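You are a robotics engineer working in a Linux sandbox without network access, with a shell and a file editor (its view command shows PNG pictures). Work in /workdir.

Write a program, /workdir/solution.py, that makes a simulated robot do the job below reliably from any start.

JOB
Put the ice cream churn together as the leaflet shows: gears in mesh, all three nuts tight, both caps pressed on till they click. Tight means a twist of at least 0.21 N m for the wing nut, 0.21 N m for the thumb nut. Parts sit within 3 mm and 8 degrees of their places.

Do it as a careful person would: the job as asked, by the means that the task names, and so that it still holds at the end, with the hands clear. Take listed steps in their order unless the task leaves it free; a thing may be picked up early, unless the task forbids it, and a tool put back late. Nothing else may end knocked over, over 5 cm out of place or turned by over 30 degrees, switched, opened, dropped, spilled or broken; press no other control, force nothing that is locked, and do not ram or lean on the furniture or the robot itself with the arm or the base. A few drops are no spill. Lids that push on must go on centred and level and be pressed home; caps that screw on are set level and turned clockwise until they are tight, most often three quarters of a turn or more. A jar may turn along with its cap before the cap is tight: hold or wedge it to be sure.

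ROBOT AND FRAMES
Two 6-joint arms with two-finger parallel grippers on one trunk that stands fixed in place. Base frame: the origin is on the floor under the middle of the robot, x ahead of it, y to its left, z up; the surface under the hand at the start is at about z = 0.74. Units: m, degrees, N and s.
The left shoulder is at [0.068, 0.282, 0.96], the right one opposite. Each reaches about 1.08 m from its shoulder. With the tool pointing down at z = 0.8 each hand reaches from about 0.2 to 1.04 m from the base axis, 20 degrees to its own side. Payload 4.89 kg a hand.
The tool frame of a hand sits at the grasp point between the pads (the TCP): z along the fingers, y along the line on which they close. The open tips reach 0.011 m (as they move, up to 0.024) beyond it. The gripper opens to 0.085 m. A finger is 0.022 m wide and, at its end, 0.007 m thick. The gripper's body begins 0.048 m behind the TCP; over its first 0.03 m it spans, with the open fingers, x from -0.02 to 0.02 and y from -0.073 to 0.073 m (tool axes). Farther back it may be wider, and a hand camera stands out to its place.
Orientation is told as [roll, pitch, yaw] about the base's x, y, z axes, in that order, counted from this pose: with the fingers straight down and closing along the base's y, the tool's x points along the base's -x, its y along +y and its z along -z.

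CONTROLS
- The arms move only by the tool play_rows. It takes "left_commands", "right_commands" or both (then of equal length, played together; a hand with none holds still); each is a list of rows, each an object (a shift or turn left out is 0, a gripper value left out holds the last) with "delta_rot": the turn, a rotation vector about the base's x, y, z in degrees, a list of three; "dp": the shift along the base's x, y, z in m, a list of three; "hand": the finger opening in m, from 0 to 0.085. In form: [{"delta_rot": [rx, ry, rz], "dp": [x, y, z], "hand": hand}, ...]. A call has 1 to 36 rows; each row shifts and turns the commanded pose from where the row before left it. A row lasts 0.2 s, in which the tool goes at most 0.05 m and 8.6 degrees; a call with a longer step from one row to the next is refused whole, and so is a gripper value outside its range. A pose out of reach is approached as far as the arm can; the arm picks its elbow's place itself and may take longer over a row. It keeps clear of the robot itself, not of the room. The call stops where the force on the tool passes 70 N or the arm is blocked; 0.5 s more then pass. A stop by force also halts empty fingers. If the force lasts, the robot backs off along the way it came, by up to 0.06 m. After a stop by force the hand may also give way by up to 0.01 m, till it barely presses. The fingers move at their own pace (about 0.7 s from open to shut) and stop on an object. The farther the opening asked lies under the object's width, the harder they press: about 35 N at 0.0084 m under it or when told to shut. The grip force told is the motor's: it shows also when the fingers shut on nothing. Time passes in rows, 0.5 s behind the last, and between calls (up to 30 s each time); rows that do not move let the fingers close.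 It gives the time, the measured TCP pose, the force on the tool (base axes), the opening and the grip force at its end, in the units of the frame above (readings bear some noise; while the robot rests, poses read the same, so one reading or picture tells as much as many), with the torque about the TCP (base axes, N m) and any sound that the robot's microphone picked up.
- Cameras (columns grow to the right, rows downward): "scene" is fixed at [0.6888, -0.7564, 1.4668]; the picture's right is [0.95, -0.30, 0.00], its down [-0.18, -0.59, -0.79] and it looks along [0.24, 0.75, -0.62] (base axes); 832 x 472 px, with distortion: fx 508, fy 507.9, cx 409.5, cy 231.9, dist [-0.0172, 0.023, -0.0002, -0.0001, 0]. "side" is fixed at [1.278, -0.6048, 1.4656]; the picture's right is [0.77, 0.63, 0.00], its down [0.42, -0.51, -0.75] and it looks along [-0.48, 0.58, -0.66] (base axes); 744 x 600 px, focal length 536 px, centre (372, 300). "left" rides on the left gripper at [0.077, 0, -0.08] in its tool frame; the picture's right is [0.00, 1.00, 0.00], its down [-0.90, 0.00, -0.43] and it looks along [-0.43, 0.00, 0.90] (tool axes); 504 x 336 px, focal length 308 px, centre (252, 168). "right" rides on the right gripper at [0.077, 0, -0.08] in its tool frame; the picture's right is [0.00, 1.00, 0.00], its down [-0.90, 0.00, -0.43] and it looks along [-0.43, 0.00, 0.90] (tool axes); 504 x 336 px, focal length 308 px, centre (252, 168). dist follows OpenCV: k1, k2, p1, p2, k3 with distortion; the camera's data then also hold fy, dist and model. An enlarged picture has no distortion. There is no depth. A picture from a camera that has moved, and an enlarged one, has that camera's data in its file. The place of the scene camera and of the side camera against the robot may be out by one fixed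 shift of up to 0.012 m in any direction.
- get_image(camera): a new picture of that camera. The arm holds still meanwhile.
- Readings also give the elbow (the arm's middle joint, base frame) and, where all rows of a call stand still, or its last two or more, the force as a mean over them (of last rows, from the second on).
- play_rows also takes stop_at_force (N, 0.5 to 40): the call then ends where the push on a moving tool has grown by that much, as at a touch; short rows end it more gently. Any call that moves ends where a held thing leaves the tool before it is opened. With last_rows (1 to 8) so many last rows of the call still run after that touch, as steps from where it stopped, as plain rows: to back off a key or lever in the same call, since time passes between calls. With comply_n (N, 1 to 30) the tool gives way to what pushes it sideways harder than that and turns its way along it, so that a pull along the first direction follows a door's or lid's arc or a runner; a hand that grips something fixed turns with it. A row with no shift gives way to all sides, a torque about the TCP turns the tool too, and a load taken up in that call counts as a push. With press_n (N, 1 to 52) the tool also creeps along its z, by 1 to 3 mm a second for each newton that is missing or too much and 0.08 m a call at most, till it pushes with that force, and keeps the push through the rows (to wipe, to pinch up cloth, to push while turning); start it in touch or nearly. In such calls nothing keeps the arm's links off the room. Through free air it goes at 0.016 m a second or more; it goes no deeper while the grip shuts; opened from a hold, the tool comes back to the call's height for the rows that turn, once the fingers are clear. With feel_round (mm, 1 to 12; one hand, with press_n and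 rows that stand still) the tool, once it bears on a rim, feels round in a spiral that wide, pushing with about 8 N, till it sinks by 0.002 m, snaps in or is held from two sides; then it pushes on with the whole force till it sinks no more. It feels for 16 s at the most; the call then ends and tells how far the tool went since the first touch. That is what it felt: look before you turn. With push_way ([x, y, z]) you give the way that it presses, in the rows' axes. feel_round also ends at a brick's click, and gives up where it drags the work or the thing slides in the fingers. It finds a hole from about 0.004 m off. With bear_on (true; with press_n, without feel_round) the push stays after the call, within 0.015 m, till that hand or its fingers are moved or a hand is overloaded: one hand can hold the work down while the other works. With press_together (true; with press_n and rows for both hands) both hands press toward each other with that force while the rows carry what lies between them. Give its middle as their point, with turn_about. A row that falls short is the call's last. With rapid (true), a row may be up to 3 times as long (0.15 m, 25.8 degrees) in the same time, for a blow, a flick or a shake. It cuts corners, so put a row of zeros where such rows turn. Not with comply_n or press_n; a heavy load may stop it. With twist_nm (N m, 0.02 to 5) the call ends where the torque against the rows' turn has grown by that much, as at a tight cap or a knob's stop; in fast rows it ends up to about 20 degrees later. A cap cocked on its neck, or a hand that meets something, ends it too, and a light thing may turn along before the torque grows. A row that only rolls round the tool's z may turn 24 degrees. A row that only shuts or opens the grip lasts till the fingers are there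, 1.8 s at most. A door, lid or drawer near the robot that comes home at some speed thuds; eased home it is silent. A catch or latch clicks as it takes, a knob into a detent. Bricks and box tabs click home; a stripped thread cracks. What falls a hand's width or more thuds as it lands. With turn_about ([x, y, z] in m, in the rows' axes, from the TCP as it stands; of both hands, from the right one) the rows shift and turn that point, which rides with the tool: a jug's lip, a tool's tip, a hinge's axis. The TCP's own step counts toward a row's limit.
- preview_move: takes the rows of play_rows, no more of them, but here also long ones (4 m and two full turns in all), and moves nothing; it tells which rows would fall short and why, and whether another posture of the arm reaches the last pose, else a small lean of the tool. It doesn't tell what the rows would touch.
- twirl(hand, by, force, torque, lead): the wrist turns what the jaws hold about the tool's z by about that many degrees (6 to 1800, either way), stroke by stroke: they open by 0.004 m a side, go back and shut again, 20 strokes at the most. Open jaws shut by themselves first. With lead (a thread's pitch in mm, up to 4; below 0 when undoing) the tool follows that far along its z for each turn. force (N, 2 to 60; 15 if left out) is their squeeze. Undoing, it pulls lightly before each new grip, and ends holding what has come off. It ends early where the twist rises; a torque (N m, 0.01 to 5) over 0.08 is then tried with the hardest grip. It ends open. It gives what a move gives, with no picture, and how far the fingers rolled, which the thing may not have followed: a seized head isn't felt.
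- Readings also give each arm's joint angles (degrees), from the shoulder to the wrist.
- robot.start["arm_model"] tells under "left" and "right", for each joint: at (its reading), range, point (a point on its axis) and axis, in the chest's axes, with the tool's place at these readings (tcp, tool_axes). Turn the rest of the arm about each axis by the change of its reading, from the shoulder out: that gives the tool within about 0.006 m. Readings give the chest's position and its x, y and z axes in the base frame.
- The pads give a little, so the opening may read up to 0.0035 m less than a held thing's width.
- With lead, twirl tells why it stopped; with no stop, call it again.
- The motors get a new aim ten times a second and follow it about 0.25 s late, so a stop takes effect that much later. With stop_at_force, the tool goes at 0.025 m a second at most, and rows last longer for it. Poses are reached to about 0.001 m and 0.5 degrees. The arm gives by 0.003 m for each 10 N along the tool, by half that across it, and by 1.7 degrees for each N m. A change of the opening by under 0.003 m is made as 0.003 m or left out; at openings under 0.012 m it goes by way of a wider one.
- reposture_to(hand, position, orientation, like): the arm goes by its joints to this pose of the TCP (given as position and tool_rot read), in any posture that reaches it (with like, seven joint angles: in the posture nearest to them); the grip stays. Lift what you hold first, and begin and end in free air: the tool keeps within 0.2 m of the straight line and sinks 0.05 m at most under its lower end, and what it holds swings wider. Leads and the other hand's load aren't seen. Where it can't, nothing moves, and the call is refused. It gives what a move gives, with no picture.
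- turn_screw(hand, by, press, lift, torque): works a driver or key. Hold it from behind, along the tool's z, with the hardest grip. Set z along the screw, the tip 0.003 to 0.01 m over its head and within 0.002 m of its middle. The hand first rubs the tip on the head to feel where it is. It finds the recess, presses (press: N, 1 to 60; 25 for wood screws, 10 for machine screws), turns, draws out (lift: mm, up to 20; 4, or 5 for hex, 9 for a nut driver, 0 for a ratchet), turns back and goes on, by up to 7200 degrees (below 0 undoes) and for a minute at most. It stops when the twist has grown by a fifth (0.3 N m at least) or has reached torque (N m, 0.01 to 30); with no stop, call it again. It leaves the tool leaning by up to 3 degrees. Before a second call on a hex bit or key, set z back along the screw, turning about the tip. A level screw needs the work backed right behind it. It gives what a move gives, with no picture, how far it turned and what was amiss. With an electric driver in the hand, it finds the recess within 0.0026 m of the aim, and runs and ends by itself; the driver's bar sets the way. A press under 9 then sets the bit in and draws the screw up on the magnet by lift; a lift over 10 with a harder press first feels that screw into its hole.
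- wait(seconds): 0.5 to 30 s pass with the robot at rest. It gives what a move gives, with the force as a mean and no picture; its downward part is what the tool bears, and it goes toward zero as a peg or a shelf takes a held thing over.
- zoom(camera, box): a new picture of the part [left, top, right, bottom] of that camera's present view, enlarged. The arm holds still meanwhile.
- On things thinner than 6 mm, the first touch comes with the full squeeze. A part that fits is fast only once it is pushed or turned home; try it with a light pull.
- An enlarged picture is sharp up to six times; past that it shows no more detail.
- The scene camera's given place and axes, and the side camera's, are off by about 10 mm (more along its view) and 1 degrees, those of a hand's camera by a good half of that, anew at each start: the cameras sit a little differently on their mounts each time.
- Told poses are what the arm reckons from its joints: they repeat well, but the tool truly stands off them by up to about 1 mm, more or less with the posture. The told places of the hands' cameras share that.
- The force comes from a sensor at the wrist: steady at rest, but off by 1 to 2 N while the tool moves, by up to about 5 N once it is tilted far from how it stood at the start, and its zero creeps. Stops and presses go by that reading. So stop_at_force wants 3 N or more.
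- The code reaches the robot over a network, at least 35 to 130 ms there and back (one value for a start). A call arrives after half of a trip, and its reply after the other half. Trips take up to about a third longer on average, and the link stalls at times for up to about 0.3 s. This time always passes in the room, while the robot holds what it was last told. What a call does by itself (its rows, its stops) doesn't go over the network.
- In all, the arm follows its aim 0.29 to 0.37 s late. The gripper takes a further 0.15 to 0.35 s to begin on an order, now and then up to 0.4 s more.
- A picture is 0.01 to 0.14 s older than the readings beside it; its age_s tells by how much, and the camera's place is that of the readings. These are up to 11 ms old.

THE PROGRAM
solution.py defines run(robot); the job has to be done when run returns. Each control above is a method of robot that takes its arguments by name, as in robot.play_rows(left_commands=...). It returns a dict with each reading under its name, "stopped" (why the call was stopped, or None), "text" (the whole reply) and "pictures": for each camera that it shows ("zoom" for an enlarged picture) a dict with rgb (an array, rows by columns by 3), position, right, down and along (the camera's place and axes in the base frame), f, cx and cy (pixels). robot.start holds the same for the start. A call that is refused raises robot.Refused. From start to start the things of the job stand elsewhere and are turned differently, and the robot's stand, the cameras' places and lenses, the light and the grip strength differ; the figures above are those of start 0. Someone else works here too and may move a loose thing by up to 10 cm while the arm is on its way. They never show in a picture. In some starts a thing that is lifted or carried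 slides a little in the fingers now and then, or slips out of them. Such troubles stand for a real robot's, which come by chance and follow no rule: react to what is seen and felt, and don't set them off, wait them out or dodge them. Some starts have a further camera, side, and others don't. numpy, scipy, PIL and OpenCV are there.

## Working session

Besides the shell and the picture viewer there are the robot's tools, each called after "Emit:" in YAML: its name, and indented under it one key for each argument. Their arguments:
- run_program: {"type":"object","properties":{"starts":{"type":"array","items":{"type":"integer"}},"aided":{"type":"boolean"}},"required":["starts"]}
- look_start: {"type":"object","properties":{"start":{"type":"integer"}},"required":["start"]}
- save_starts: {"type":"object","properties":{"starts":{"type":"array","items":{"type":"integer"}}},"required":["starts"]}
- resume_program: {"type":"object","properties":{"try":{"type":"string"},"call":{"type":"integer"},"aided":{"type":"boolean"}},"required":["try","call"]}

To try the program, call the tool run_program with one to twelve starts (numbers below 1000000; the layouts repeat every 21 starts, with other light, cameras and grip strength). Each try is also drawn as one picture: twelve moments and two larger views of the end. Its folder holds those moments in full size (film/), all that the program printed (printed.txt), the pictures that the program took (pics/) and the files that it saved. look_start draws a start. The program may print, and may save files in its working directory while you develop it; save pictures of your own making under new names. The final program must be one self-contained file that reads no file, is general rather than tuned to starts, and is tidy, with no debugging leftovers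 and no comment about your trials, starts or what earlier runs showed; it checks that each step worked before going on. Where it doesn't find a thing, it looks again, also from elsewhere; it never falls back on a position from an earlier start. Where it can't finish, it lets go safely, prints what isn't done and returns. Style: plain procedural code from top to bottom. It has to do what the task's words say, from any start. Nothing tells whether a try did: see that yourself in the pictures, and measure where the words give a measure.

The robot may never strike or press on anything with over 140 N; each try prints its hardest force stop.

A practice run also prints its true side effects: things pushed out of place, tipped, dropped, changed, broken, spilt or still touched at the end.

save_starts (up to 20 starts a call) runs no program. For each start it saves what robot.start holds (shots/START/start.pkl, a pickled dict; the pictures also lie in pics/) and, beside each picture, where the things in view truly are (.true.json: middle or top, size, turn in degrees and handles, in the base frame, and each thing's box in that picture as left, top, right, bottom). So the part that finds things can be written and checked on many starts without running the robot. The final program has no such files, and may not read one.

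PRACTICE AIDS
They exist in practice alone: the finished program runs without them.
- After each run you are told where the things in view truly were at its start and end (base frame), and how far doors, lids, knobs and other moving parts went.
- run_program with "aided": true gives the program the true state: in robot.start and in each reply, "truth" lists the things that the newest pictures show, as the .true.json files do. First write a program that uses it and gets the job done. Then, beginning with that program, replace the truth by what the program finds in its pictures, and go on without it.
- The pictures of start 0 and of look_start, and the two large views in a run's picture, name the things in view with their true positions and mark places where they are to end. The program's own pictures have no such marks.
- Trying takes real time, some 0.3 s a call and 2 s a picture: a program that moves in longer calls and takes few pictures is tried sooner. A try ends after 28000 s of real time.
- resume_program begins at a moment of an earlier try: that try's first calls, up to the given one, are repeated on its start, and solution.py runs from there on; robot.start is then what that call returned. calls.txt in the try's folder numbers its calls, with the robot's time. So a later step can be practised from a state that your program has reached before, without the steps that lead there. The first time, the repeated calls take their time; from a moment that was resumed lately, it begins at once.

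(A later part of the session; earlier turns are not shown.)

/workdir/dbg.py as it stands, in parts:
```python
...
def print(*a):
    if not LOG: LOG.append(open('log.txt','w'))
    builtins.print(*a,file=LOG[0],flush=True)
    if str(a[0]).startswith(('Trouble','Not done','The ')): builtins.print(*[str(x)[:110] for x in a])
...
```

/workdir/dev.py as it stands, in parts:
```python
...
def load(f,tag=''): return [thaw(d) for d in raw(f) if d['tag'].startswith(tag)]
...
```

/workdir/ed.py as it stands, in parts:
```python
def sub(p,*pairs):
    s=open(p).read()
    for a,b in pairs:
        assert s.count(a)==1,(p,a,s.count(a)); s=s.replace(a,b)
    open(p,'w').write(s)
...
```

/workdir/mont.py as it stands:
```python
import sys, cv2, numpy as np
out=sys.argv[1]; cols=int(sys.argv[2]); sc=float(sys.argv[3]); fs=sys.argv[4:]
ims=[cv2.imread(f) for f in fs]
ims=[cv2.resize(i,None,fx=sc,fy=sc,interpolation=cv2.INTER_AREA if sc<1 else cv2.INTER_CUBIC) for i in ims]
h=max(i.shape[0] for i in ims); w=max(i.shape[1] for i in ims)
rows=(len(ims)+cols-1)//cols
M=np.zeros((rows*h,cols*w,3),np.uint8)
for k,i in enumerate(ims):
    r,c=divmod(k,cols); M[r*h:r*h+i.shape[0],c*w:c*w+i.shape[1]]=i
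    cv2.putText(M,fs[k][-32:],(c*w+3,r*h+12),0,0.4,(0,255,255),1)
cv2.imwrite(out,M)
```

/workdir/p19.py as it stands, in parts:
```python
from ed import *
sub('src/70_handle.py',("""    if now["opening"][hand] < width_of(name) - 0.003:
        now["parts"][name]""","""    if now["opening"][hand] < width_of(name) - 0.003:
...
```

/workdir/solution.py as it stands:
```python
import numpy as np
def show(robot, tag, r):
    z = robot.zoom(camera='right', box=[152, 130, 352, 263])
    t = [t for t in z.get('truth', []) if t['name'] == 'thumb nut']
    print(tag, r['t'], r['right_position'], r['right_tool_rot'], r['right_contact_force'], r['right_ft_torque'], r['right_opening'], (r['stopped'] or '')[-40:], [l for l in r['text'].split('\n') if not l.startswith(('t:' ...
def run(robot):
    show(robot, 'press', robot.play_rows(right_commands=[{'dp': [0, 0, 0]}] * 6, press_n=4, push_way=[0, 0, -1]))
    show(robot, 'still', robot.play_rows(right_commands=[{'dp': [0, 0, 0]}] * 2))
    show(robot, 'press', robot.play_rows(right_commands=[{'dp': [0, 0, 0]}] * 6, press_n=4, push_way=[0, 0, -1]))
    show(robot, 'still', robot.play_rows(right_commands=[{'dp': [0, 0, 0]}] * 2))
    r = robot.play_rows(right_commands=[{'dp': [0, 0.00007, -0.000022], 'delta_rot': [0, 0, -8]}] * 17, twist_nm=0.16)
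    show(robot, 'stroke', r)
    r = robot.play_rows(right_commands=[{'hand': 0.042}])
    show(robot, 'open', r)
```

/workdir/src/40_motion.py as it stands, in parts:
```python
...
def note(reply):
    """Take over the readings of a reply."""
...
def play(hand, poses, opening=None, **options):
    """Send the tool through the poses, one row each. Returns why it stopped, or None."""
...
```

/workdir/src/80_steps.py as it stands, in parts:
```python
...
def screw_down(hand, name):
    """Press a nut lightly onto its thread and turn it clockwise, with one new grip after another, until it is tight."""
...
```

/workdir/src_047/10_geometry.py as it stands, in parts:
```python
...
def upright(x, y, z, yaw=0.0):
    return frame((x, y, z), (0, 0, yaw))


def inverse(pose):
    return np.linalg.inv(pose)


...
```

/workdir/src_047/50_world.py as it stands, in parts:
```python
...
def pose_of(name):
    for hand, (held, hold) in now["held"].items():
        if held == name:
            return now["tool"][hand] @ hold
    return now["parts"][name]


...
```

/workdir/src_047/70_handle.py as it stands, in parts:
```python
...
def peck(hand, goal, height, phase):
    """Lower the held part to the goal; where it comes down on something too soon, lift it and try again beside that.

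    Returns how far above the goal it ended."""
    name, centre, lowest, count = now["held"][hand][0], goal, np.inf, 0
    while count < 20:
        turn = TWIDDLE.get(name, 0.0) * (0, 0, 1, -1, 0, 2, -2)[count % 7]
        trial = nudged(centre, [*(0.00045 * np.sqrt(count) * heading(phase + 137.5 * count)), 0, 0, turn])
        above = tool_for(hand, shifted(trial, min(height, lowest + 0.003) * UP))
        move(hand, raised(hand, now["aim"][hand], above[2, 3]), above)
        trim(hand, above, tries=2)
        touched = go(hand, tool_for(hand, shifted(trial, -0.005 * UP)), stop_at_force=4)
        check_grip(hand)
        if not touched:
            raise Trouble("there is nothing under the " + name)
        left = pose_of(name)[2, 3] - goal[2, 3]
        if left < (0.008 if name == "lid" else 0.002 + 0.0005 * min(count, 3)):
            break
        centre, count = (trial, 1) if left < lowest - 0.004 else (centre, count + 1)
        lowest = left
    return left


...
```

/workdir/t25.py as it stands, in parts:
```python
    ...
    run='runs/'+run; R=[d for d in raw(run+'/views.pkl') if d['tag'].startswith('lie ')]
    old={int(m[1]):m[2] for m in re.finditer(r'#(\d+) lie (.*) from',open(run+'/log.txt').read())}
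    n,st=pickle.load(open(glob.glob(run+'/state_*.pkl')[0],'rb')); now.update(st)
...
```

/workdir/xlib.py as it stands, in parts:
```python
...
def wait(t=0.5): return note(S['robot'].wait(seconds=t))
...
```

View /workdir/v/a.png

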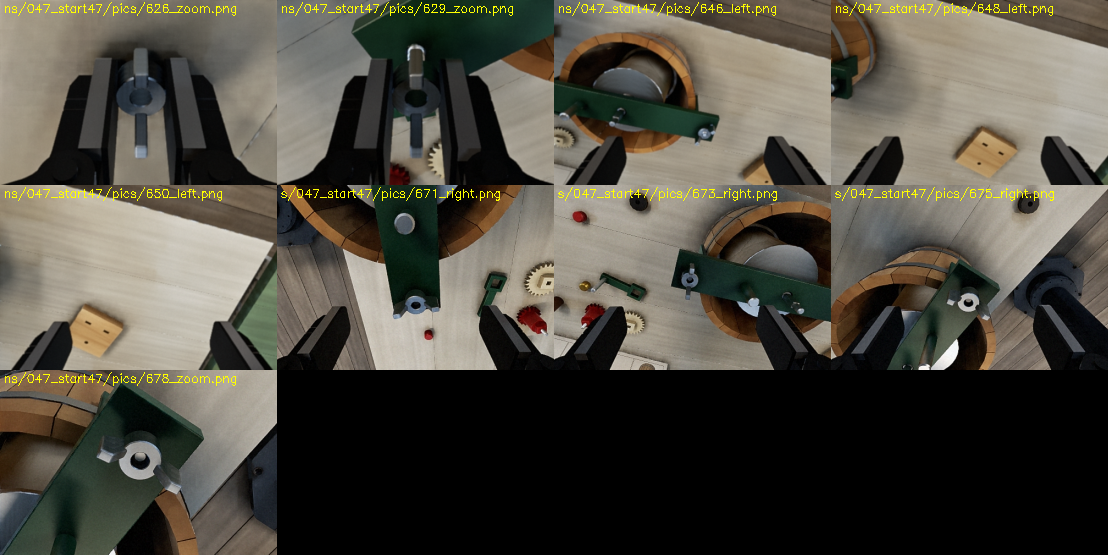

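```bash
cd /workdir && for f in runs/04[346]_*/log.txt; do grep -H -B4 -A3 -E "pecked.*nut.* (2\.9|2\. |1\.8|1\.7)\] yaw" $f | cut -c1-215 | sed 's#runs/##;s#/log.txt##'; done
```

```text
043_start21-  #649 play_ {'stop_at_force': 4} l 1132.4 [0.7255, 0.1157, 0.9396] [-0.3, 0.0, -16.2] F [0.1, -0.5, 0.5] T [0.07, 0.02, 0.01] op 0.0161 24.4 the force
043_start21-  #653 play_ {'stop_at_force': 4} l 1136.6 [0.7254, 0.1162, 0.9389] [-0.3, 0.0, -16.7] F [-0.2, 0.1, 0.6] T [0.05, 0.02, 0.0] op 0.0161 25.3 the force
043_start21-  #656 play_ {'stop_at_force': 4} l 1139.8 [0.726, 0.115, 0.9394] [-0.3, 0.0, -16.2] F [-0.3, -0.5, 1.0] T [0.04, -0.03, -0.01] op 0.0161 24.5 the force
043_start21-  #658 play_ {'stop_at_force': 4} l 1142.1 [0.7258, 0.1168, 0.9375] [-0.3, 0.0, -16.2] F [-0.4, -0.4, 0.4] T [0.11, -0.02, 0.0] op 0.0161 24.9 the force
043_start21:  pecked wing nut 1 [-0.1 -1.1  2.9] yaw 0.0 lean [ 0.1 -0.1] calls 12
043_start21-  MISS 0.004 0.016
043_start21-Trouble: the hand missed the wing nut 1
043_start21-  spot tub 2 0.43 [723, 9, 88]
043_start26-  #527 play_ {'stop_at_force': 4} l 892.0 [0.7216, 0.1221, 0.9352] [0.4, -2.6, -14.3] F [-0.6, -0.7, -0.5] T [0.02, 0.0, 0.0] op 0.0157 26.4 the force
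043_start26-  #531 play_ {'stop_at_force': 4} l 895.8 [0.7213, 0.1195, 0.9353] [0.1, -2.0, -13.7] F [-0.7, 0.2, -0.1] T [0.01, -0.05, 0.01] op 0.0157 26.5 the force
043_start26-  #535 play_ {'stop_at_force': 4} l 899.7 [0.7226, 0.1218, 0.9352] [0.4, -2.6, -14.3] F [-0.5, -0.3, -0.1] T [-0.03, -0.01, 0.01] op 0.0157 26.7 the force
043_start26-  #539 play_ {'stop_at_force': 4} l 903.9 [0.7199, 0.1211, 0.9299] [0.6, -2.2, -13.7] F [0.0, -0.1, 0.5] T [0.01, -0.03, 0.02] op 0.0157 26.5 the force
043_start26:  pecked wing nut 1 [1.8 0.  2. ] yaw 0.3 lean [-0.2 -0. ] calls 40
043_start26-  #597 play_ {'twist_nm': 0.16} l 1014.3 [0.7191, 0.1215, 0.9274] [0.1, -0.1, -54.7] F [-0.5, 0.0, 0.1] T [-0.04, -0.09, -0.12] op 0.016 26.2 the torque grew by the amount asked; the command
043_start26-  twists [0.13 0.1  0.2  0.21 0.27 0.3  0.29 0.31 0.36 0.36] idle 0.004
043_start26-  #615 settle3 wing nut 1 0.88 [718.9 121.6 899.4] yaw 138.8 lean [-0.1  0.4] moved [-0.4  0.2  0.5] 27.4
044_start34-  #469 slide wing nut 2 0.73 [ 0.98 -0.05 -1.86] [ 0.01  2.57 -0.06] op 0.016
044_start34-  SLID wing nut 2 [1.4 0.1 1.9] yaw 0.0 lean [ 0.  -2.7]
044_start34-  #471 play_ {'stop_at_force': 4} l 853.1 [0.7231, -0.0957, 0.9374] [-0.1, -3.2, -29.2] F [0.5, -1.0, 0.5] T [0.15, 0.1, 0.02] op 0.016 34.4 the force
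044_start34-  #473 play_ {'stop_at_force': 4} l 855.5 [0.723, -0.0955, 0.933] [-0.1, -3.2, -29.2] F [0.1, -0.1, 1.4] T [0.07, 0.07, 0.05] op 0.016 33.4 the force
044_start34:  pecked wing nut 2 [ 0.2 -0.1  1.7] yaw 0.1 lean [0.  0.1] calls 4
044_start34-  #539 play_ {'twist_nm': 0.16} l 977.7 [0.7226, -0.0959, 0.9281] [0.0, 0.0, -63.7] F [0.2, -0.6, 0.1] T [0.07, 0.01, -0.14] op 0.016 34.2 the torque grew by the amount asked; the commanded 
044_start34-The wing nut 2 is tight at 0.33 N m.
044_start34-  #557 settle3 wing nut 2 0.72 [722.  -95.6 900.8] yaw 130.0 lean [-0.6 -0.4] moved [-1.  -0.1  1.3] 27.1
046_start43-  #536 slide wing nut 2 0.82 [ 0.04 -0.03 -0.1 ] [-0.01 -0.27 -0.01] op 0.0161
046_start43-  #537 took wing nut 2 left tilt 0 roll -76 op 0.0161 N 31.3
046_start43-  #539 slide wing nut 2 0.76 [-0.27 -0.1  -0.2 ] [-0.01 -0.21  0.02] op 0.0161
046_start43-  #542 play_ {'stop_at_force': 4} l 1010.3 [0.7184, -0.1011, 0.9342] [-0.3, 0.2, -31.0] F [-1.6, 1.1, 0.0] T [0.0, -0.13, 0.02] op 0.0161 30.6 the force
046_start43:  pecked wing nut 2 [-0.5 -0.2  1.8] yaw -0.1 lean [ 0.1 -0. ] calls 3
046_start43-  #610 play_ {'twist_nm': 0.16} l 1140.1 [0.7189, -0.1012, 0.9275] [-0.4, 0.3, -28.6] F [-0.9, 0.0, 0.3] T [0.0, -0.14, -0.14] op 0.0161 30.8 the torque grew by the amount asked; the command
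046_start43-The wing nut 2 is tight at 0.33 N m.
046_start43-  #627 settle3 wing nut 2 0.80 [ 718.7 -101.8  900.2] yaw 166.3 lean [-0.2  0.2] moved [-0.2 -0.5  1.1] 27.2
```

```bash
cd /workdir && cp src_047/80_steps.py src/80_steps.py && cat > p23.py <<'EOF'
from ed import *
sub('src/70_handle.py',('''        left = pose_of(name)[2, 3] - goal[2, 3]
        if left < (0.008 if name == "lid" else 0.002 + 0.0005 * min(count, 3)):
''','''        if "nut" in name and pose_of(name)[2, 3] < goal[2, 3] + 0.004:
            play(hand, [now["aim"][hand]] * 6, press_n=4, push_way=[0, 0, -1])
        left = pose_of(name)[2, 3] - goal[2, 3]
        if left < (0.008 if name == "lid" else 0.0022 if "nut" in name else 0.002 + 0.0005 * min(count, 3)):
'''),('''    Returns how far above the goal it ended."""''','''    A nut is pressed lightly onto its thread. Returns how far above the goal the part ended."""'''))
EOF
python3 p23.py && diff -ru src_047 src | grep '^[+-]' ; python3 - <<'EOF'
import pickle,glob
s=pickle.load(open('/workdir/runs/046_start46/state_crank.pkl','rb'))[1]
print(s['shoulder'], s['parts']['gripper'][:3,3], s['parts']['tub'][:3,3], list(s['parts']))
EOF
cat src/*.py > solution.py; cat >> solution.py <<'EOF'


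def run(robot):
    for key in ("tool", "force", "torque", "opening", "shoulder", "lens", "correction", "table", "parts", "held", "bias"):
        now[key] = {}
    note(robot.wait(seconds=0.5))
    now.update(robot=robot, aim=dict(now["tool"]), fitted=["tub"], failed=[], lost=set(), seat=np.array([0.7203, -0.0371, 0.9465]))
    for hand in SIDE:
        now["shoulder"][hand] = np.array([0.068, 0.282 * SIDE[hand], 0.96]); now["table"][hand] = 0.74
    now["parts"].update({"tub": upright(0.72, 0.013, 0.74, -89), "thumb nut": upright(0.754, -0.175, 0.74)})
    now["held"]["right"] = ("thumb nut", inverse(now["tool"]["right"]) @ upright(0.7203, -0.0371, 0.9551))
    print("left", peck("right", upright(0.7203, -0.0371, 0.952), 0.010, 0), now["force"]["right"], now["tool"]["right"][:3, 3])
    screw_down("right", "thumb nut")
EOF
```

```text
--- src_047/40_motion.py	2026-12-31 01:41:47.347531403 +0000
+++ src/40_motion.py	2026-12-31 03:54:58.515627940 +0000
-        aim = shifted(aim, tool[:3, 2] * (tool[:3, 2] @ (tool - aim)[:3, 3]))
+        way = np.array(options.get("push_way", tool[:3, 2]))
+        aim = shifted(aim, way * (way @ (tool - aim)[:3, 3]))
--- src_047/70_handle.py	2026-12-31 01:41:47.347512773 +0000
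+++ src/70_handle.py	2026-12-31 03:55:53.624132229 +0000
-    Returns how far above the goal it ended."""
+    A nut is pressed lightly onto its thread. Returns how far above the goal the part ended."""
+        if "nut" in name and pose_of(name)[2, 3] < goal[2, 3] + 0.004:
+            play(hand, [now["aim"][hand]] * 6, press_n=4, push_way=[0, 0, -1])
-        if left < (0.008 if name == "lid" else 0.002 + 0.0005 * min(count, 3)):
+        if left < (0.008 if name == "lid" else 0.0022 if "nut" in name else 0.002 + 0.0005 * min(count, 3)):
{'left': array([0.0598, 0.42  , 0.9601]), 'right': array([ 0.0598, -0.42  ,  0.9601])} [ 0.64539749 -0.05091549  0.96910732] [0.71974071 0.00870959 0.7396112 ] ['tub', 'frame', 'dasher', 'slat 1', 'slat 2', 'stand', 'lid', 'can', 'crank', 'small gear', 'large gear', 'shaft cap', 'grip cap', 'grip', 'thumb nut', 'wing nut 1', 'wing nut 2', 'gripper']
```

Emit:
resume_program:
  try: "047_start55"
  call: 899

```text
start 55: the program ran to its end; ended at 1700 s after 80 calls; force stops 0; side effects: churn crank is still touched; picture: runs/052_start55/film.png
truly, at the start (base frame, m): churn tub middle [0.881, -0.003, 0.826], turned -91.0 degrees; cream can middle [0.973, 0.222, 0.799], turned -100.0 degrees; dasher middle [0.929, 0.402, 0.84], turned -85.0 degrees; scraper slat middle [0.867, 0.422, 0.793], turned -85.0 degrees; scraper slat middle [0.872, 0.372, 0.793], turned -85.0 degrees; can lid middle [0.823, 0.241, 0.752], turned -112.0 degrees; gear frame middle [0.7, 0.0, 0.761], turned -92.0 degrees; large gear middle [0.939, -0.205, 0.749], turned -78.0 degrees; small gear middle [0.961, -0.32, 0.768], turned -82.0 degrees; crank arm middle [0.851, -0.236, 0.768], turned -88.0 degrees; crank grip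 middle [0.798, -0.265, 0.758], turned -87.0 degrees; wing nut middle [0.729, 0.222, 0.75], turned -99.0 degrees; wing nut middle [0.708, 0.365, 0.75], turned -91.0 degrees; shaft cap middle [0.731, -0.239, 0.747], turned -115.0 degrees; thumb nut middle [0.754, -0.175, 0.748], turned -107.0 degrees; grip cap middle [0.875, -0.307, 0.747], turned -91.0 degrees
truly, at the end (base frame, m): churn tub middle [0.72, 0.013, 0.826], turned -89.0 degrees; cream can middle [0.721, 0.014, 0.811], turned -179.0 degrees; can lid middle [0.721, 0.014, 0.876], turned -126.0 degrees; gear frame middle [0.72, 0.014, 0.911], turned -89.0 degrees; large gear middle [0.72, 0.014, 0.909], turned -90.0 degrees; small gear middle [0.72, -0.037, 0.928], turned -81.0 degrees; crank arm middle [0.69, -0.043, 0.964], turned -168.0 degrees; crank grip middle [0.798, -0.265, 0.758], turned -87.0 degrees; wing nut middle [0.721, -0.097, 0.909], turned -45.0 degrees; wing nut middle [0.719, 0.123, 0.909], turned 150.0 degrees; shaft cap middle [0.721, 0.014, 0.925], turned -114.0 degrees; thumb nut middle [0.72, -0.037, 0.953], turned -84.0 degrees; grip cap middle [0.875, -0.307, 0.747], turned -91.0 degrees
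left 1.1102230246251565e-16 [0.8 0.3 4.8] [ 0.7204 -0.0372  0.9791]
The thumb nut is tight at 0.26 N m.
```

```bash
cd /workdir && cat src/*.py > solution.py && python3 -m py_compile solution.py && cp -r src src_053 && cp solution.py final_053.py
```

```text
(no output)
```

Emit:
run_program:
  starts: [56,57,58,59,60,61,62,63,64]

```text
start 56: the program ran to its end; ended at 1719 s after 939 calls; force stops 0; side effects: none; picture: runs/053_start56/film.png
truly, at the start (base frame, m): churn tub middle [0.878, 0.024, 0.826], turned -86.0 degrees; cream can middle [0.919, 0.227, 0.799], turned -85.0 degrees; dasher middle [0.954, 0.421, 0.84], turned -77.0 degrees; scraper slat middle [0.89, 0.432, 0.793], turned -77.0 degrees; scraper slat middle [0.901, 0.383, 0.793], turned -77.0 degrees; can lid middle [0.724, 0.238, 0.752], turned -75.0 degrees; gear frame middle [0.722, -0.067, 0.761], turned -89.0 degrees; large gear middle [1.063, -0.088, 0.749], turned -69.0 degrees; small gear middle [0.932, -0.262, 0.768], turned -73.0 degrees; crank arm middle [0.85, -0.236, 0.768], turned -79.0 degrees; crank grip middle [0.942, -0.335, 0.758], turned -73.0 degrees; wing nut middle [0.815, 0.321, 0.75], turned -87.0 degrees; wing nut middle [0.821, 0.427, 0.75], turned -91.0 degrees; shaft cap middle [0.748, -0.238, 0.747], turned -125.0 degrees; thumb nut middle [0.805, -0.146, 0.748], turned -113.0 degrees; grip cap middle [0.827, -0.33, 0.747], turned -85.0 degrees
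truly, at the end (base frame, m): churn tub middle [0.72, 0.009, 0.826], turned -91.0 degrees; cream can middle [0.721, 0.008, 0.811], turned -116.0 degrees; dasher middle [0.721, 0.008, 0.842], turned -90.0 degrees; scraper slat middle [0.72, 0.04, 0.815], turned -90.0 degrees; scraper slat middle [0.721, -0.024, 0.815], turned -90.0 degrees; can lid middle [0.72, 0.008, 0.876], turned -105.0 degrees; gear frame middle [0.72, 0.009, 0.911], turned -90.0 degrees; large gear middle [0.721, 0.008, 0.909], turned -90.0 degrees; small gear middle [0.72, -0.042, 0.929], turned -83.0 degrees; crank arm middle [0.689, -0.048, 0.964], turned -169.0 degrees; crank grip middle [0.654, -0.054, 0.963], turned -48.0 degrees; wing nut middle [0.721, 0.119, 0.909], turned -30.0 degrees; wing nut middle [0.719, -0.101, 0.909], turned 132.0 degrees; shaft cap middle [0.721, 0.008, 0.925], turned -124.0 degrees; thumb nut middle [0.719, -0.042, 0.954], turned -124.0 degrees; grip cap middle [0.654, -0.054, 0.988], turned -44.0 degrees
The wing nut 1 is tight at 0.31 N m.
The wing nut 2 is tight at 0.29 N m.
The shaft cap has clicked home.
The thumb nut is tight at 0.35 N m.
The grip cap has clicked home.
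The churn is put together.

start 57: the program ran to its end; ended at 1649 s after 913 calls; force stops 0; side effects: none; picture: runs/053_start57/film.png
truly, at the start (base frame, m): churn tub middle [0.934, 0.026, 0.826], turned -85.0 degrees; cream can middle [1.007, 0.254, 0.799], turned -93.0 degrees; dasher middle [0.942, 0.39, 0.84], turned -109.0 degrees; scraper slat middle [0.893, 0.432, 0.793], turned -109.0 degrees; scraper slat middle [0.877, 0.385, 0.793], turned -109.0 degrees; can lid middle [0.707, 0.222, 0.752], turned -109.0 degrees; gear frame middle [0.7, -0.001, 0.761], turned -83.0 degrees; large gear middle [0.954, -0.221, 0.749], turned -89.0 degrees; small gear middle [0.964, -0.302, 0.768], turned -63.0 degrees; crank arm middle [0.866, -0.248, 0.768], turned -119.0 degrees; crank grip middle [0.826, -0.364, 0.758], turned -84.0 degrees; wing nut middle [0.825, 0.25, 0.75], turned -95.0 degrees; wing nut middle [0.74, 0.42, 0.75], turned -59.0 degrees; shaft cap middle [0.696, -0.191, 0.747], turned -104.0 degrees; thumb nut middle [0.762, -0.177, 0.748], turned -106.0 degrees; grip cap middle [0.715, -0.271, 0.747], turned -110.0 degrees
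truly, at the end (base frame, m): churn tub middle [0.721, 0.012, 0.826], turned -90.0 degrees; cream can middle [0.721, 0.012, 0.811], turned -123.0 degrees; dasher middle [0.72, 0.012, 0.842], turned -89.0 degrees; scraper slat middle [0.719, 0.044, 0.815], turned 91.0 degrees; scraper slat middle [0.721, -0.02, 0.815], turned 91.0 degrees; can lid middle [0.721, 0.012, 0.876], turned -123.0 degrees; gear frame middle [0.721, 0.013, 0.911], turned -90.0 degrees; large gear middle [0.721, 0.012, 0.909], turned -87.0 degrees; small gear middle [0.72, -0.038, 0.929], turned 6.0 degrees; crank arm middle [0.69, -0.044, 0.964], turned -171.0 degrees; crank grip middle [0.654, -0.049, 0.963], turned -59.0 degrees; wing nut middle [0.721, 0.122, 0.909], turned 148.0 degrees; wing nut middle [0.72, -0.098, 0.909], turned -50.0 degrees; shaft cap middle [0.72, 0.012, 0.925], turned -119.0 degrees; thumb nut middle [0.72, -0.038, 0.954], turned -101.0 degrees; grip cap middle [0.654, -0.049, 0.988], turned -101.0 degrees
The wing nut 1 is tight at 0.35 N m.
The wing nut 2 is tight at 0.35 N m.
The shaft cap has clicked home.
The thumb nut is tight at 0.34 N m.
The grip cap has clicked home.
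The churn is put together.

start 58: the program ran to its end; ended at 1754 s after 996 calls; force stops 0; side effects: none; picture: runs/053_start58/film.png
truly, at the start (base frame, m): churn tub middle [0.932, 0.018, 0.826], turned -100.0 degrees; cream can middle [0.959, 0.235, 0.799], turned -95.0 degrees; dasher middle [0.97, 0.412, 0.84], turned -80.0 degrees; scraper slat middle [0.906, 0.427, 0.793], turned -80.0 degrees; scraper slat middle [0.915, 0.377, 0.793], turned -80.0 degrees; can lid middle [0.723, 0.223, 0.752], turned -95.0 degrees; gear frame middle [0.707, 0.024, 0.761], turned -73.0 degrees; large gear middle [0.949, -0.192, 0.749], turned -72.0 degrees; small gear middle [0.966, -0.297, 0.768], turned -107.0 degrees; crank arm middle [0.86, -0.232, 0.768], turned -73.0 degrees; crank grip middle [0.803, -0.27, 0.758], turned -94.0 degrees; wing nut middle [0.824, 0.306, 0.75], turned -60.0 degrees; wing nut middle [0.76, 0.317, 0.75], turned -75.0 degrees; shaft cap middle [0.728, -0.203, 0.747], turned -97.0 degrees; thumb nut middle [0.776, -0.157, 0.748], turned -96.0 degrees; grip cap middle [0.779, -0.319, 0.747], turned -108.0 degrees
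truly, at the end (base frame, m): churn tub middle [0.722, 0.008, 0.826], turned -90.0 degrees; cream can middle [0.723, 0.008, 0.811], turned -141.0 degrees; dasher middle [0.723, 0.009, 0.842], turned -89.0 degrees; scraper slat middle [0.723, 0.04, 0.815], turned 90.0 degrees; scraper slat middle [0.724, -0.023, 0.815], turned -89.0 degrees; can lid middle [0.724, 0.009, 0.876], turned -110.0 degrees; gear frame middle [0.722, 0.009, 0.911], turned -90.0 degrees; large gear middle [0.723, 0.009, 0.909], turned -90.0 degrees; small gear middle [0.722, -0.042, 0.929], turned -83.0 degrees; crank arm middle [0.691, -0.047, 0.964], turned -169.0 degrees; crank grip middle [0.656, -0.053, 0.963], turned -70.0 degrees; wing nut middle [0.722, 0.118, 0.909], turned -30.0 degrees; wing nut middle [0.722, -0.102, 0.909], turned 23.0 degrees; shaft cap middle [0.723, 0.009, 0.925], turned -97.0 degrees; thumb nut middle [0.721, -0.042, 0.954], turned -92.0 degrees; grip cap middle [0.655, -0.054, 0.988], turned -83.0 degrees
The wing nut 1 is tight at 0.30 N m.
Trouble: the left hand was stopped on its way: stopped in row 11 (left hand): the held thing left the tool; the commanded pose is now the measured one
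Trouble: the wing nut 2 has slipped out of the fingers
The wing nut 2 is tight at 0.32 N m.
The shaft cap has clicked home.
The thumb nut is tight at 0.33 N m.
The grip cap has clicked home.
The churn is put together.

start 59: the program ran to its end; ended at 1601 s after 912 calls; force stops 0; side effects: none; picture: runs/053_start59/film.png
truly, at the start (base frame, m): churn tub middle [0.92, 0.003, 0.826], turned -86.0 degrees; cream can middle [0.947, 0.215, 0.799], turned -66.0 degrees; dasher middle [0.94, 0.401, 0.84], turned -99.0 degrees; scraper slat middle [0.884, 0.435, 0.793], turned -99.0 degrees; scraper slat middle [0.876, 0.385, 0.793], turned -99.0 degrees; can lid middle [0.719, 0.208, 0.752], turned -72.0 degrees; gear frame middle [0.691, -0.006, 0.761], turned -102.0 degrees; large gear middle [0.992, -0.192, 0.749], turned -93.0 degrees; small gear middle [0.963, -0.309, 0.768], turned -101.0 degrees; crank arm middle [0.873, -0.227, 0.768], turned -97.0 degrees; crank grip middle [0.906, -0.334, 0.758], turned -113.0 degrees; wing nut middle [0.745, 0.305, 0.75], turned -59.0 degrees; wing nut middle [0.794, 0.427, 0.75], turned -120.0 degrees; shaft cap middle [0.792, -0.219, 0.747], turned -86.0 degrees; thumb nut middle [0.781, -0.171, 0.748], turned -81.0 degrees; grip cap middle [0.701, -0.233, 0.747], turned -67.0 degrees
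truly, at the end (base frame, m): churn tub middle [0.718, 0.007, 0.826], turned -91.0 degrees; cream can middle [0.718, 0.008, 0.811], turned -97.0 degrees; dasher middle [0.718, 0.009, 0.842], turned -90.0 degrees; scraper slat middle [0.718, 0.04, 0.815], turned 90.0 degrees; scraper slat middle [0.718, -0.023, 0.815], turned 91.0 degrees; can lid middle [0.718, 0.008, 0.876], turned -57.0 degrees; gear frame middle [0.718, 0.008, 0.911], turned -91.0 degrees; large gear middle [0.718, 0.009, 0.909], turned -90.0 degrees; small gear middle [0.717, -0.043, 0.929], turned -82.0 degrees; crank arm middle [0.686, -0.049, 0.964], turned -169.0 degrees; crank grip middle [0.651, -0.055, 0.963], turned -88.0 degrees; wing nut middle [0.72, 0.117, 0.909], turned -35.0 degrees; wing nut middle [0.716, -0.103, 0.909], turned 132.0 degrees; shaft cap middle [0.718, 0.009, 0.925], turned -56.0 degrees; thumb nut middle [0.716, -0.043, 0.954], turned -90.0 degrees; grip cap middle [0.651, -0.056, 0.988], turned -41.0 degrees
The wing nut 1 is tight at 0.35 N m.
The wing nut 2 is tight at 0.30 N m.
The shaft cap has clicked home.
The thumb nut is tight at 0.34 N m.
The grip cap has clicked home.
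The churn is put together.

start 60: the program ran to its end; ended at 1708 s after 986 calls; force stops 0; side effects: none; picture: runs/053_start60/film.png
truly, at the start (base frame, m): churn tub middle [0.926, 0.033, 0.826], turned -85.0 degrees; cream can middle [0.955, 0.248, 0.799], turned -98.0 degrees; dasher middle [0.944, 0.413, 0.84], turned -104.0 degrees; scraper slat middle [0.891, 0.452, 0.793], turned -104.0 degrees; scraper slat middle [0.879, 0.403, 0.793], turned -104.0 degrees; can lid middle [0.757, 0.247, 0.752], turned -87.0 degrees; gear frame middle [0.72, -0.064, 0.761], turned -98.0 degrees; large gear middle [0.953, -0.168, 0.749], turned -99.0 degrees; small gear middle [0.941, -0.281, 0.768], turned -79.0 degrees; crank arm middle [0.862, -0.245, 0.768], turned -85.0 degrees; crank grip middle [0.841, -0.378, 0.758], turned -56.0 degrees; wing nut middle [0.707, 0.349, 0.75], turned -67.0 degrees; wing nut middle [0.783, 0.446, 0.75], turned -112.0 degrees; shaft cap middle [0.747, -0.269, 0.747], turned -76.0 degrees; thumb nut middle [0.861, -0.152, 0.748], turned -84.0 degrees; grip cap middle [0.842, -0.328, 0.747], turned -71.0 degrees
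truly, at the end (base frame, m): churn tub middle [0.718, 0.009, 0.826], turned -90.0 degrees; cream can middle [0.719, 0.009, 0.811], turned -143.0 degrees; dasher middle [0.719, 0.01, 0.842], turned -91.0 degrees; scraper slat middle [0.719, 0.042, 0.815], turned 89.0 degrees; scraper slat middle [0.718, -0.022, 0.815], turned 89.0 degrees; can lid middle [0.719, 0.009, 0.876], turned -104.0 degrees; gear frame middle [0.718, 0.01, 0.911], turned -90.0 degrees; large gear middle [0.719, 0.01, 0.909], turned -89.0 degrees; small gear middle [0.718, -0.041, 0.929], turned -82.0 degrees; crank arm middle [0.688, -0.047, 0.964], turned -169.0 degrees; crank grip middle [0.653, -0.054, 0.963], turned -31.0 degrees; wing nut middle [0.717, 0.119, 0.909], turned -31.0 degrees; wing nut middle [0.719, -0.101, 0.909], turned 134.0 degrees; shaft cap middle [0.719, 0.01, 0.925], turned -77.0 degrees; thumb nut middle [0.718, -0.041, 0.954], turned -89.0 degrees; grip cap middle [0.652, -0.054, 0.988], turned -46.0 degrees
The wing nut 1 is tight at 0.33 N m.
The wing nut 2 is tight at 0.34 N m.
The shaft cap has clicked home.
Trouble: the crank is not where it was
The thumb nut is tight at 0.28 N m.
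The grip cap has clicked home.
The churn is put together.

start 61: the program ran to its end; ended at 1885 s after 1041 calls; force stops 0; side effects: none; picture: runs/053_start61/film.png
truly, at the start (base frame, m): churn tub middle [0.903, 0.021, 0.826], turned -96.0 degrees; cream can middle [0.977, 0.242, 0.799], turned -92.0 degrees; dasher middle [0.963, 0.4, 0.84], turned -68.0 degrees; scraper slat middle [0.898, 0.401, 0.793], turned -68.0 degrees; scraper slat middle [0.917, 0.354, 0.793], turned -68.0 degrees; can lid middle [0.705, 0.174, 0.752], turned -113.0 degrees; gear frame middle [0.716, -0.055, 0.761], turned -87.0 degrees; large gear middle [0.906, -0.188, 0.749], turned -89.0 degrees; small gear middle [0.898, -0.263, 0.768], turned -97.0 degrees; crank arm middle [0.836, -0.206, 0.768], turned -91.0 degrees; crank grip middle [0.773, -0.34, 0.758], turned -110.0 degrees; wing nut middle [0.748, 0.322, 0.75], turned -58.0 degrees; wing nut middle [0.708, 0.307, 0.75], turned -85.0 degrees; shaft cap middle [0.767, -0.269, 0.747], turned -73.0 degrees; thumb nut middle [0.776, -0.211, 0.748], turned -99.0 degrees; grip cap middle [0.905, -0.355, 0.747], turned -74.0 degrees
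truly, at the end (base frame, m): churn tub middle [0.724, 0.008, 0.826], turned -92.0 degrees; cream can middle [0.724, 0.009, 0.811], turned -169.0 degrees; dasher middle [0.723, 0.009, 0.842], turned -92.0 degrees; scraper slat middle [0.724, 0.042, 0.815], turned -92.0 degrees; scraper slat middle [0.722, -0.022, 0.815], turned -92.0 degrees; can lid middle [0.724, 0.009, 0.876], turned -130.0 degrees; gear frame middle [0.723, 0.009, 0.911], turned -92.0 degrees; large gear middle [0.724, 0.009, 0.909], turned -92.0 degrees; small gear middle [0.722, -0.042, 0.929], turned -82.0 degrees; crank arm middle [0.691, -0.048, 0.964], turned -170.0 degrees; crank grip middle [0.656, -0.054, 0.963], turned -85.0 degrees; wing nut middle [0.727, 0.118, 0.909], turned -34.0 degrees; wing nut middle [0.72, -0.102, 0.909], turned -50.0 degrees; shaft cap middle [0.723, 0.009, 0.925], turned -76.0 degrees; thumb nut middle [0.721, -0.042, 0.954], turned -90.0 degrees; grip cap middle [0.656, -0.054, 0.988], turned -64.0 degrees
Trouble: the lid is not where it was
Trouble: the right hand was stopped on its way: stopped in row 3 (right hand): the held thing left the tool; the commanded pose is now the measured one
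Trouble: the frame has slipped out of the fingers
The wing nut 1 is tight at 0.34 N m.
The wing nut 2 is tight at 0.33 N m.
The shaft cap has clicked home.
The thumb nut is tight at 0.26 N m.
The grip cap has clicked home.
The churn is put together.

start 62: the program ran to its end; ended at 1675 s after 955 calls; force stops 0; side effects: none; picture: runs/053_start62/film.png
truly, at the start (base frame, m): churn tub middle [0.894, 0.008, 0.826], turned -81.0 degrees; cream can middle [0.927, 0.224, 0.799], turned -83.0 degrees; dasher middle [0.962, 0.404, 0.84], turned -65.0 degrees; scraper slat middle [0.897, 0.402, 0.793], turned -65.0 degrees; scraper slat middle [0.918, 0.356, 0.793], turned -65.0 degrees; can lid middle [0.776, 0.227, 0.752], turned -90.0 degrees; gear frame middle [0.743, 0.03, 0.761], turned -89.0 degrees; large gear middle [0.95, -0.18, 0.749], turned -90.0 degrees; small gear middle [0.942, -0.253, 0.768], turned -86.0 degrees; crank arm middle [0.859, -0.201, 0.768], turned -106.0 degrees; crank grip middle [0.917, -0.335, 0.758], turned -125.0 degrees; wing nut middle [0.774, 0.356, 0.75], turned -90.0 degrees; wing nut middle [0.82, 0.382, 0.75], turned -55.0 degrees; shaft cap middle [0.743, -0.277, 0.747], turned -123.0 degrees; thumb nut middle [0.672, -0.053, 0.748], turned -71.0 degrees; grip cap middle [0.76, -0.347, 0.747], turned -64.0 degrees
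truly, at the end (base frame, m): churn tub middle [0.724, 0.015, 0.826], turned -87.0 degrees; cream can middle [0.724, 0.014, 0.811], turned -111.0 degrees; dasher middle [0.724, 0.014, 0.842], turned -86.0 degrees; scraper slat middle [0.722, 0.046, 0.815], turned -86.0 degrees; scraper slat middle [0.726, -0.018, 0.815], turned -86.0 degrees; can lid middle [0.724, 0.013, 0.876], turned -116.0 degrees; gear frame middle [0.724, 0.015, 0.911], turned -87.0 degrees; large gear middle [0.725, 0.014, 0.909], turned -86.0 degrees; small gear middle [0.726, -0.036, 0.929], turned -80.0 degrees; crank arm middle [0.696, -0.043, 0.964], turned -168.0 degrees; crank grip middle [0.662, -0.05, 0.963], turned -112.0 degrees; wing nut middle [0.718, 0.124, 0.909], turned 155.0 degrees; wing nut middle [0.73, -0.095, 0.909], turned -47.0 degrees; shaft cap middle [0.724, 0.014, 0.925], turned -120.0 degrees; thumb nut middle [0.726, -0.036, 0.954], turned -71.0 degrees; grip cap middle [0.661, -0.05, 0.988], turned -52.0 degrees
The wing nut 1 is tight at 0.33 N m.
The wing nut 2 is tight at 0.33 N m.
The shaft cap has clicked home.
The thumb nut is tight at 0.28 N m.
The grip cap has clicked home.
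The churn is put together.

start 63: the program ran to its end; ended at 1894 s after 1043 calls; force stops 0; side effects: none; picture: runs/053_start63/film.png
truly, at the start (base frame, m): churn tub middle [0.899, 0.031, 0.826], turned -92.0 degrees; cream can middle [0.916, 0.267, 0.799], turned -94.0 degrees; dasher middle [0.944, 0.412, 0.84], turned -102.0 degrees; scraper slat middle [0.891, 0.449, 0.793], turned -102.0 degrees; scraper slat middle [0.881, 0.4, 0.793], turned -102.0 degrees; can lid middle [0.751, 0.243, 0.752], turned -78.0 degrees; gear frame middle [0.72, 0.021, 0.761], turned -92.0 degrees; large gear middle [0.938, -0.15, 0.749], turned -91.0 degrees; small gear middle [0.973, -0.256, 0.768], turned -89.0 degrees; crank arm middle [0.857, -0.249, 0.768], turned -84.0 degrees; crank grip middle [0.92, -0.323, 0.758], turned -104.0 degrees; wing nut middle [0.781, 0.344, 0.75], turned -104.0 degrees; wing nut middle [0.791, 0.452, 0.75], turned -74.0 degrees; shaft cap middle [0.909, -0.272, 0.747], turned -94.0 degrees; thumb nut middle [0.726, -0.157, 0.748], turned -100.0 degrees; grip cap middle [0.799, -0.312, 0.747], turned -125.0 degrees
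truly, at the end (base frame, m): churn tub middle [0.719, 0.009, 0.826], turned -90.0 degrees; cream can middle [0.72, 0.008, 0.811], turned -156.0 degrees; dasher middle [0.72, 0.008, 0.842], turned -88.0 degrees; scraper slat middle [0.718, 0.04, 0.815], turned 92.0 degrees; scraper slat middle [0.721, -0.024, 0.815], turned 92.0 degrees; can lid middle [0.719, 0.008, 0.876], turned -108.0 degrees; gear frame middle [0.719, 0.009, 0.911], turned -90.0 degrees; large gear middle [0.719, 0.008, 0.909], turned -88.0 degrees; small gear middle [0.719, -0.042, 0.929], turned -82.0 degrees; crank arm middle [0.688, -0.048, 0.964], turned -168.0 degrees; crank grip middle [0.654, -0.055, 0.963], turned -78.0 degrees; wing nut middle [0.719, -0.101, 0.909], turned 136.0 degrees; wing nut middle [0.718, 0.119, 0.909], turned -29.0 degrees; shaft cap middle [0.72, 0.008, 0.925], turned -93.0 degrees; thumb nut middle [0.718, -0.042, 0.954], turned -96.0 degrees; grip cap middle [0.653, -0.056, 0.988], turned -98.0 degrees
Trouble: the can is not where it was
Trouble: the can has slipped out of the fingers
The wing nut 1 is tight at 0.31 N m.
The wing nut 2 is tight at 0.29 N m.
The shaft cap has clicked home.
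The thumb nut is tight at 0.34 N m.
The grip cap has clicked home.
The churn is put together.

start 64: the program ran to its end; ended at 1787 s after 991 calls; force stops 0; side effects: none; picture: runs/053_start64/film.png
truly, at the start (base frame, m): churn tub middle [0.906, 0.04, 0.826], turned -91.0 degrees; cream can middle [0.926, 0.258, 0.799], turned -82.0 degrees; dasher middle [0.953, 0.405, 0.84], turned -88.0 degrees; scraper slat middle [0.893, 0.428, 0.793], turned -88.0 degrees; scraper slat middle [0.894, 0.378, 0.793], turned -88.0 degrees; can lid middle [0.733, 0.234, 0.752], turned -91.0 degrees; gear frame middle [0.7, 0.003, 0.761], turned -107.0 degrees; large gear middle [0.957, -0.162, 0.749], turned -94.0 degrees; small gear middle [0.945, -0.282, 0.768], turned -71.0 degrees; crank arm middle [0.875, -0.222, 0.768], turned -103.0 degrees; crank grip middle [0.897, -0.38, 0.758], turned -64.0 degrees; wing nut middle [0.83, 0.323, 0.75], turned -96.0 degrees; wing nut middle [0.835, 0.375, 0.75], turned -98.0 degrees; shaft cap middle [0.705, -0.194, 0.747], turned -129.0 degrees; thumb nut middle [0.843, -0.134, 0.748], turned -87.0 degrees; grip cap middle [0.704, -0.275, 0.747], turned -123.0 degrees
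truly, at the end (base frame, m): churn tub middle [0.719, 0.01, 0.826], turned -90.0 degrees; cream can middle [0.719, 0.009, 0.811], turned -114.0 degrees; dasher middle [0.719, 0.009, 0.842], turned -90.0 degrees; scraper slat middle [0.719, 0.041, 0.815], turned 89.0 degrees; scraper slat middle [0.719, -0.023, 0.815], turned 91.0 degrees; can lid middle [0.72, 0.009, 0.876], turned -106.0 degrees; gear frame middle [0.719, 0.01, 0.911], turned -90.0 degrees; small gear middle [0.719, -0.041, 0.929], turned -81.0 degrees; crank arm middle [0.689, -0.048, 0.964], turned -167.0 degrees; crank grip middle [0.654, -0.056, 0.963], turned -52.0 degrees; wing nut middle [0.719, 0.12, 0.909], turned 149.0 degrees; wing nut middle [0.72, -0.1, 0.909], turned 131.0 degrees; shaft cap middle [0.719, 0.009, 0.925], turned -145.0 degrees; thumb nut middle [0.719, -0.041, 0.954], turned -94.0 degrees; grip cap middle [0.653, -0.056, 0.988], turned -95.0 degrees
Trouble: the frame is not where it was
The wing nut 1 is tight at 0.35 N m.
The wing nut 2 is tight at 0.33 N m.
The shaft cap has clicked home.
The thumb nut is tight at 0.33 N m.
The grip cap has clicked home.
The churn is put together.
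```

```bash
cd /workdir; cmp solution.py final_053.py && echo same; P=runs/053_start64/pics; python3 mont.py v/a.png 3 0.8 $(ls $P | grep png | sort -n | tail -16 | sed "s#^#$P/#" | sed -n '1p;3p;6p;9p;14p;16p')
```

```text
same
```

View /workdir/v/a.png

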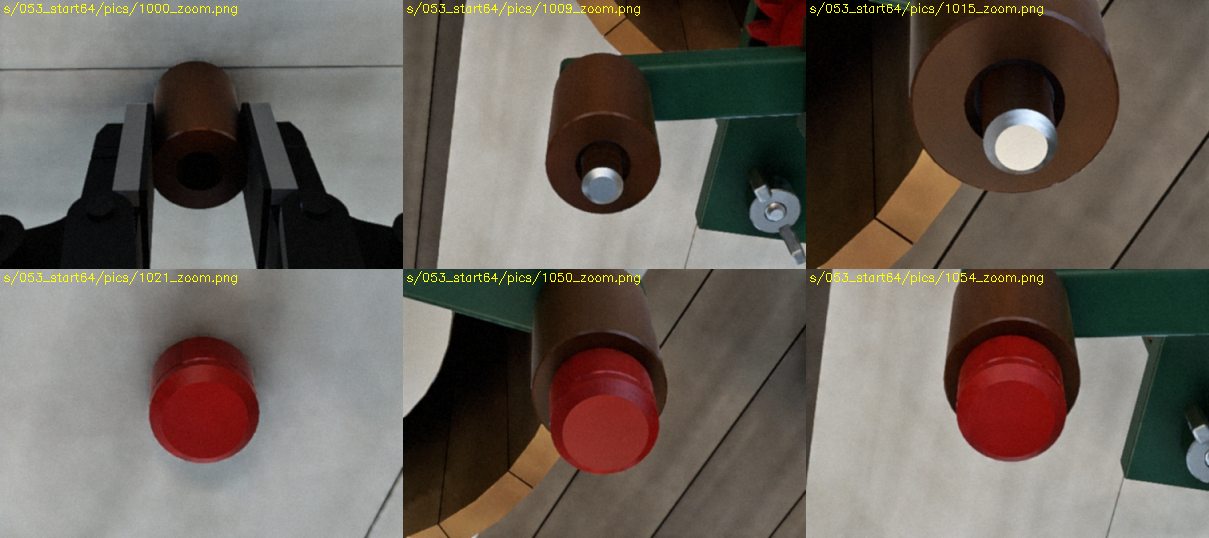

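View /workdir/runs/053_start64/film.png

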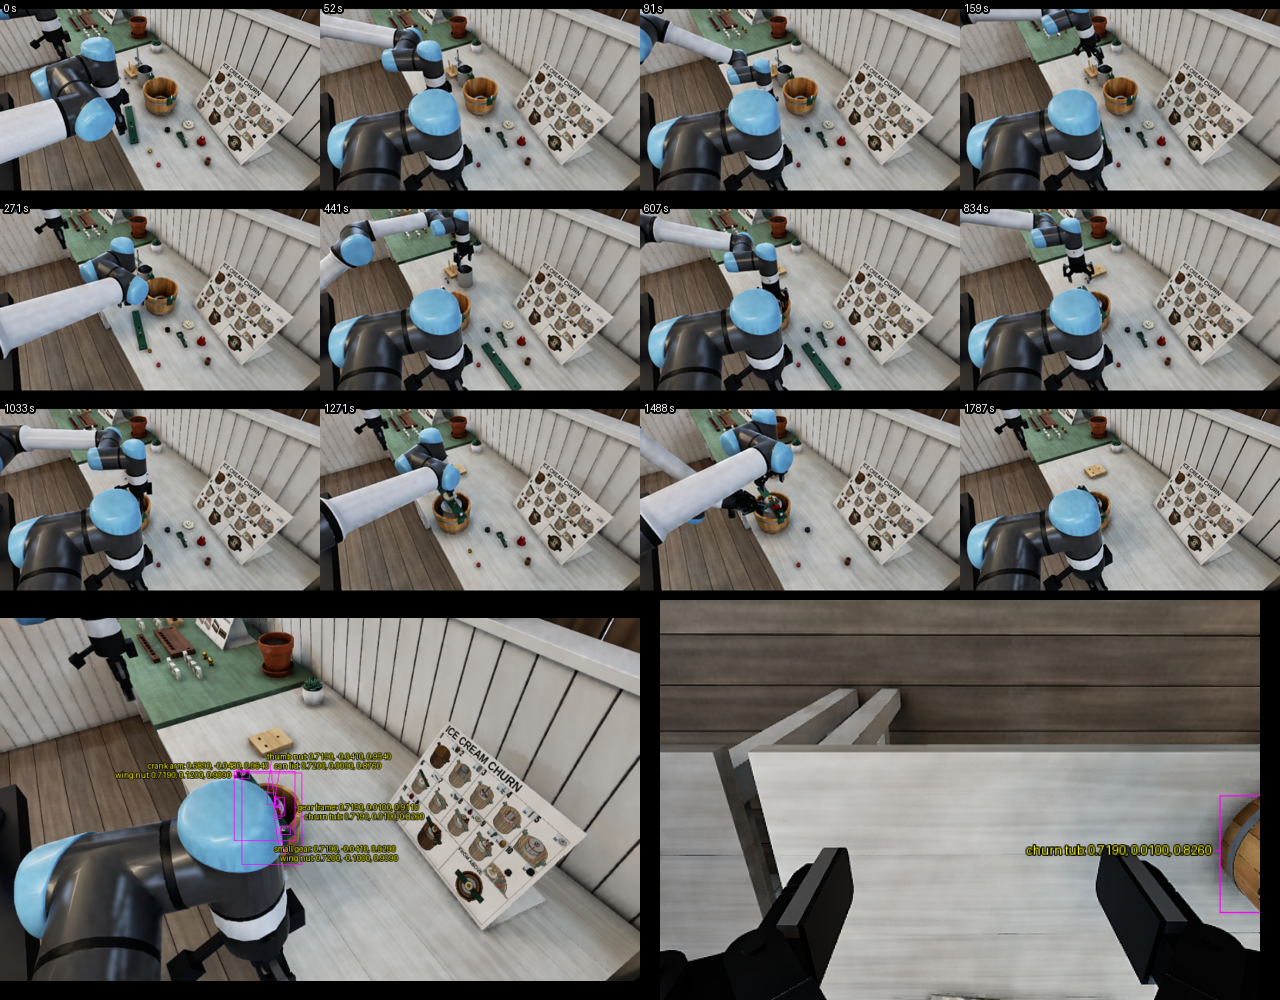

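```bash
cd /workdir && P=runs/053_start64/pics; python3 mont.py v/a.png 4 0.6 $(ls $P | grep png | sort -n | awk -F_ '$1>=870 && $1<=1006' | sed "s#^#$P/#" | awk 'NR%2==0' | tail -12)
```

```text
(no output)
```

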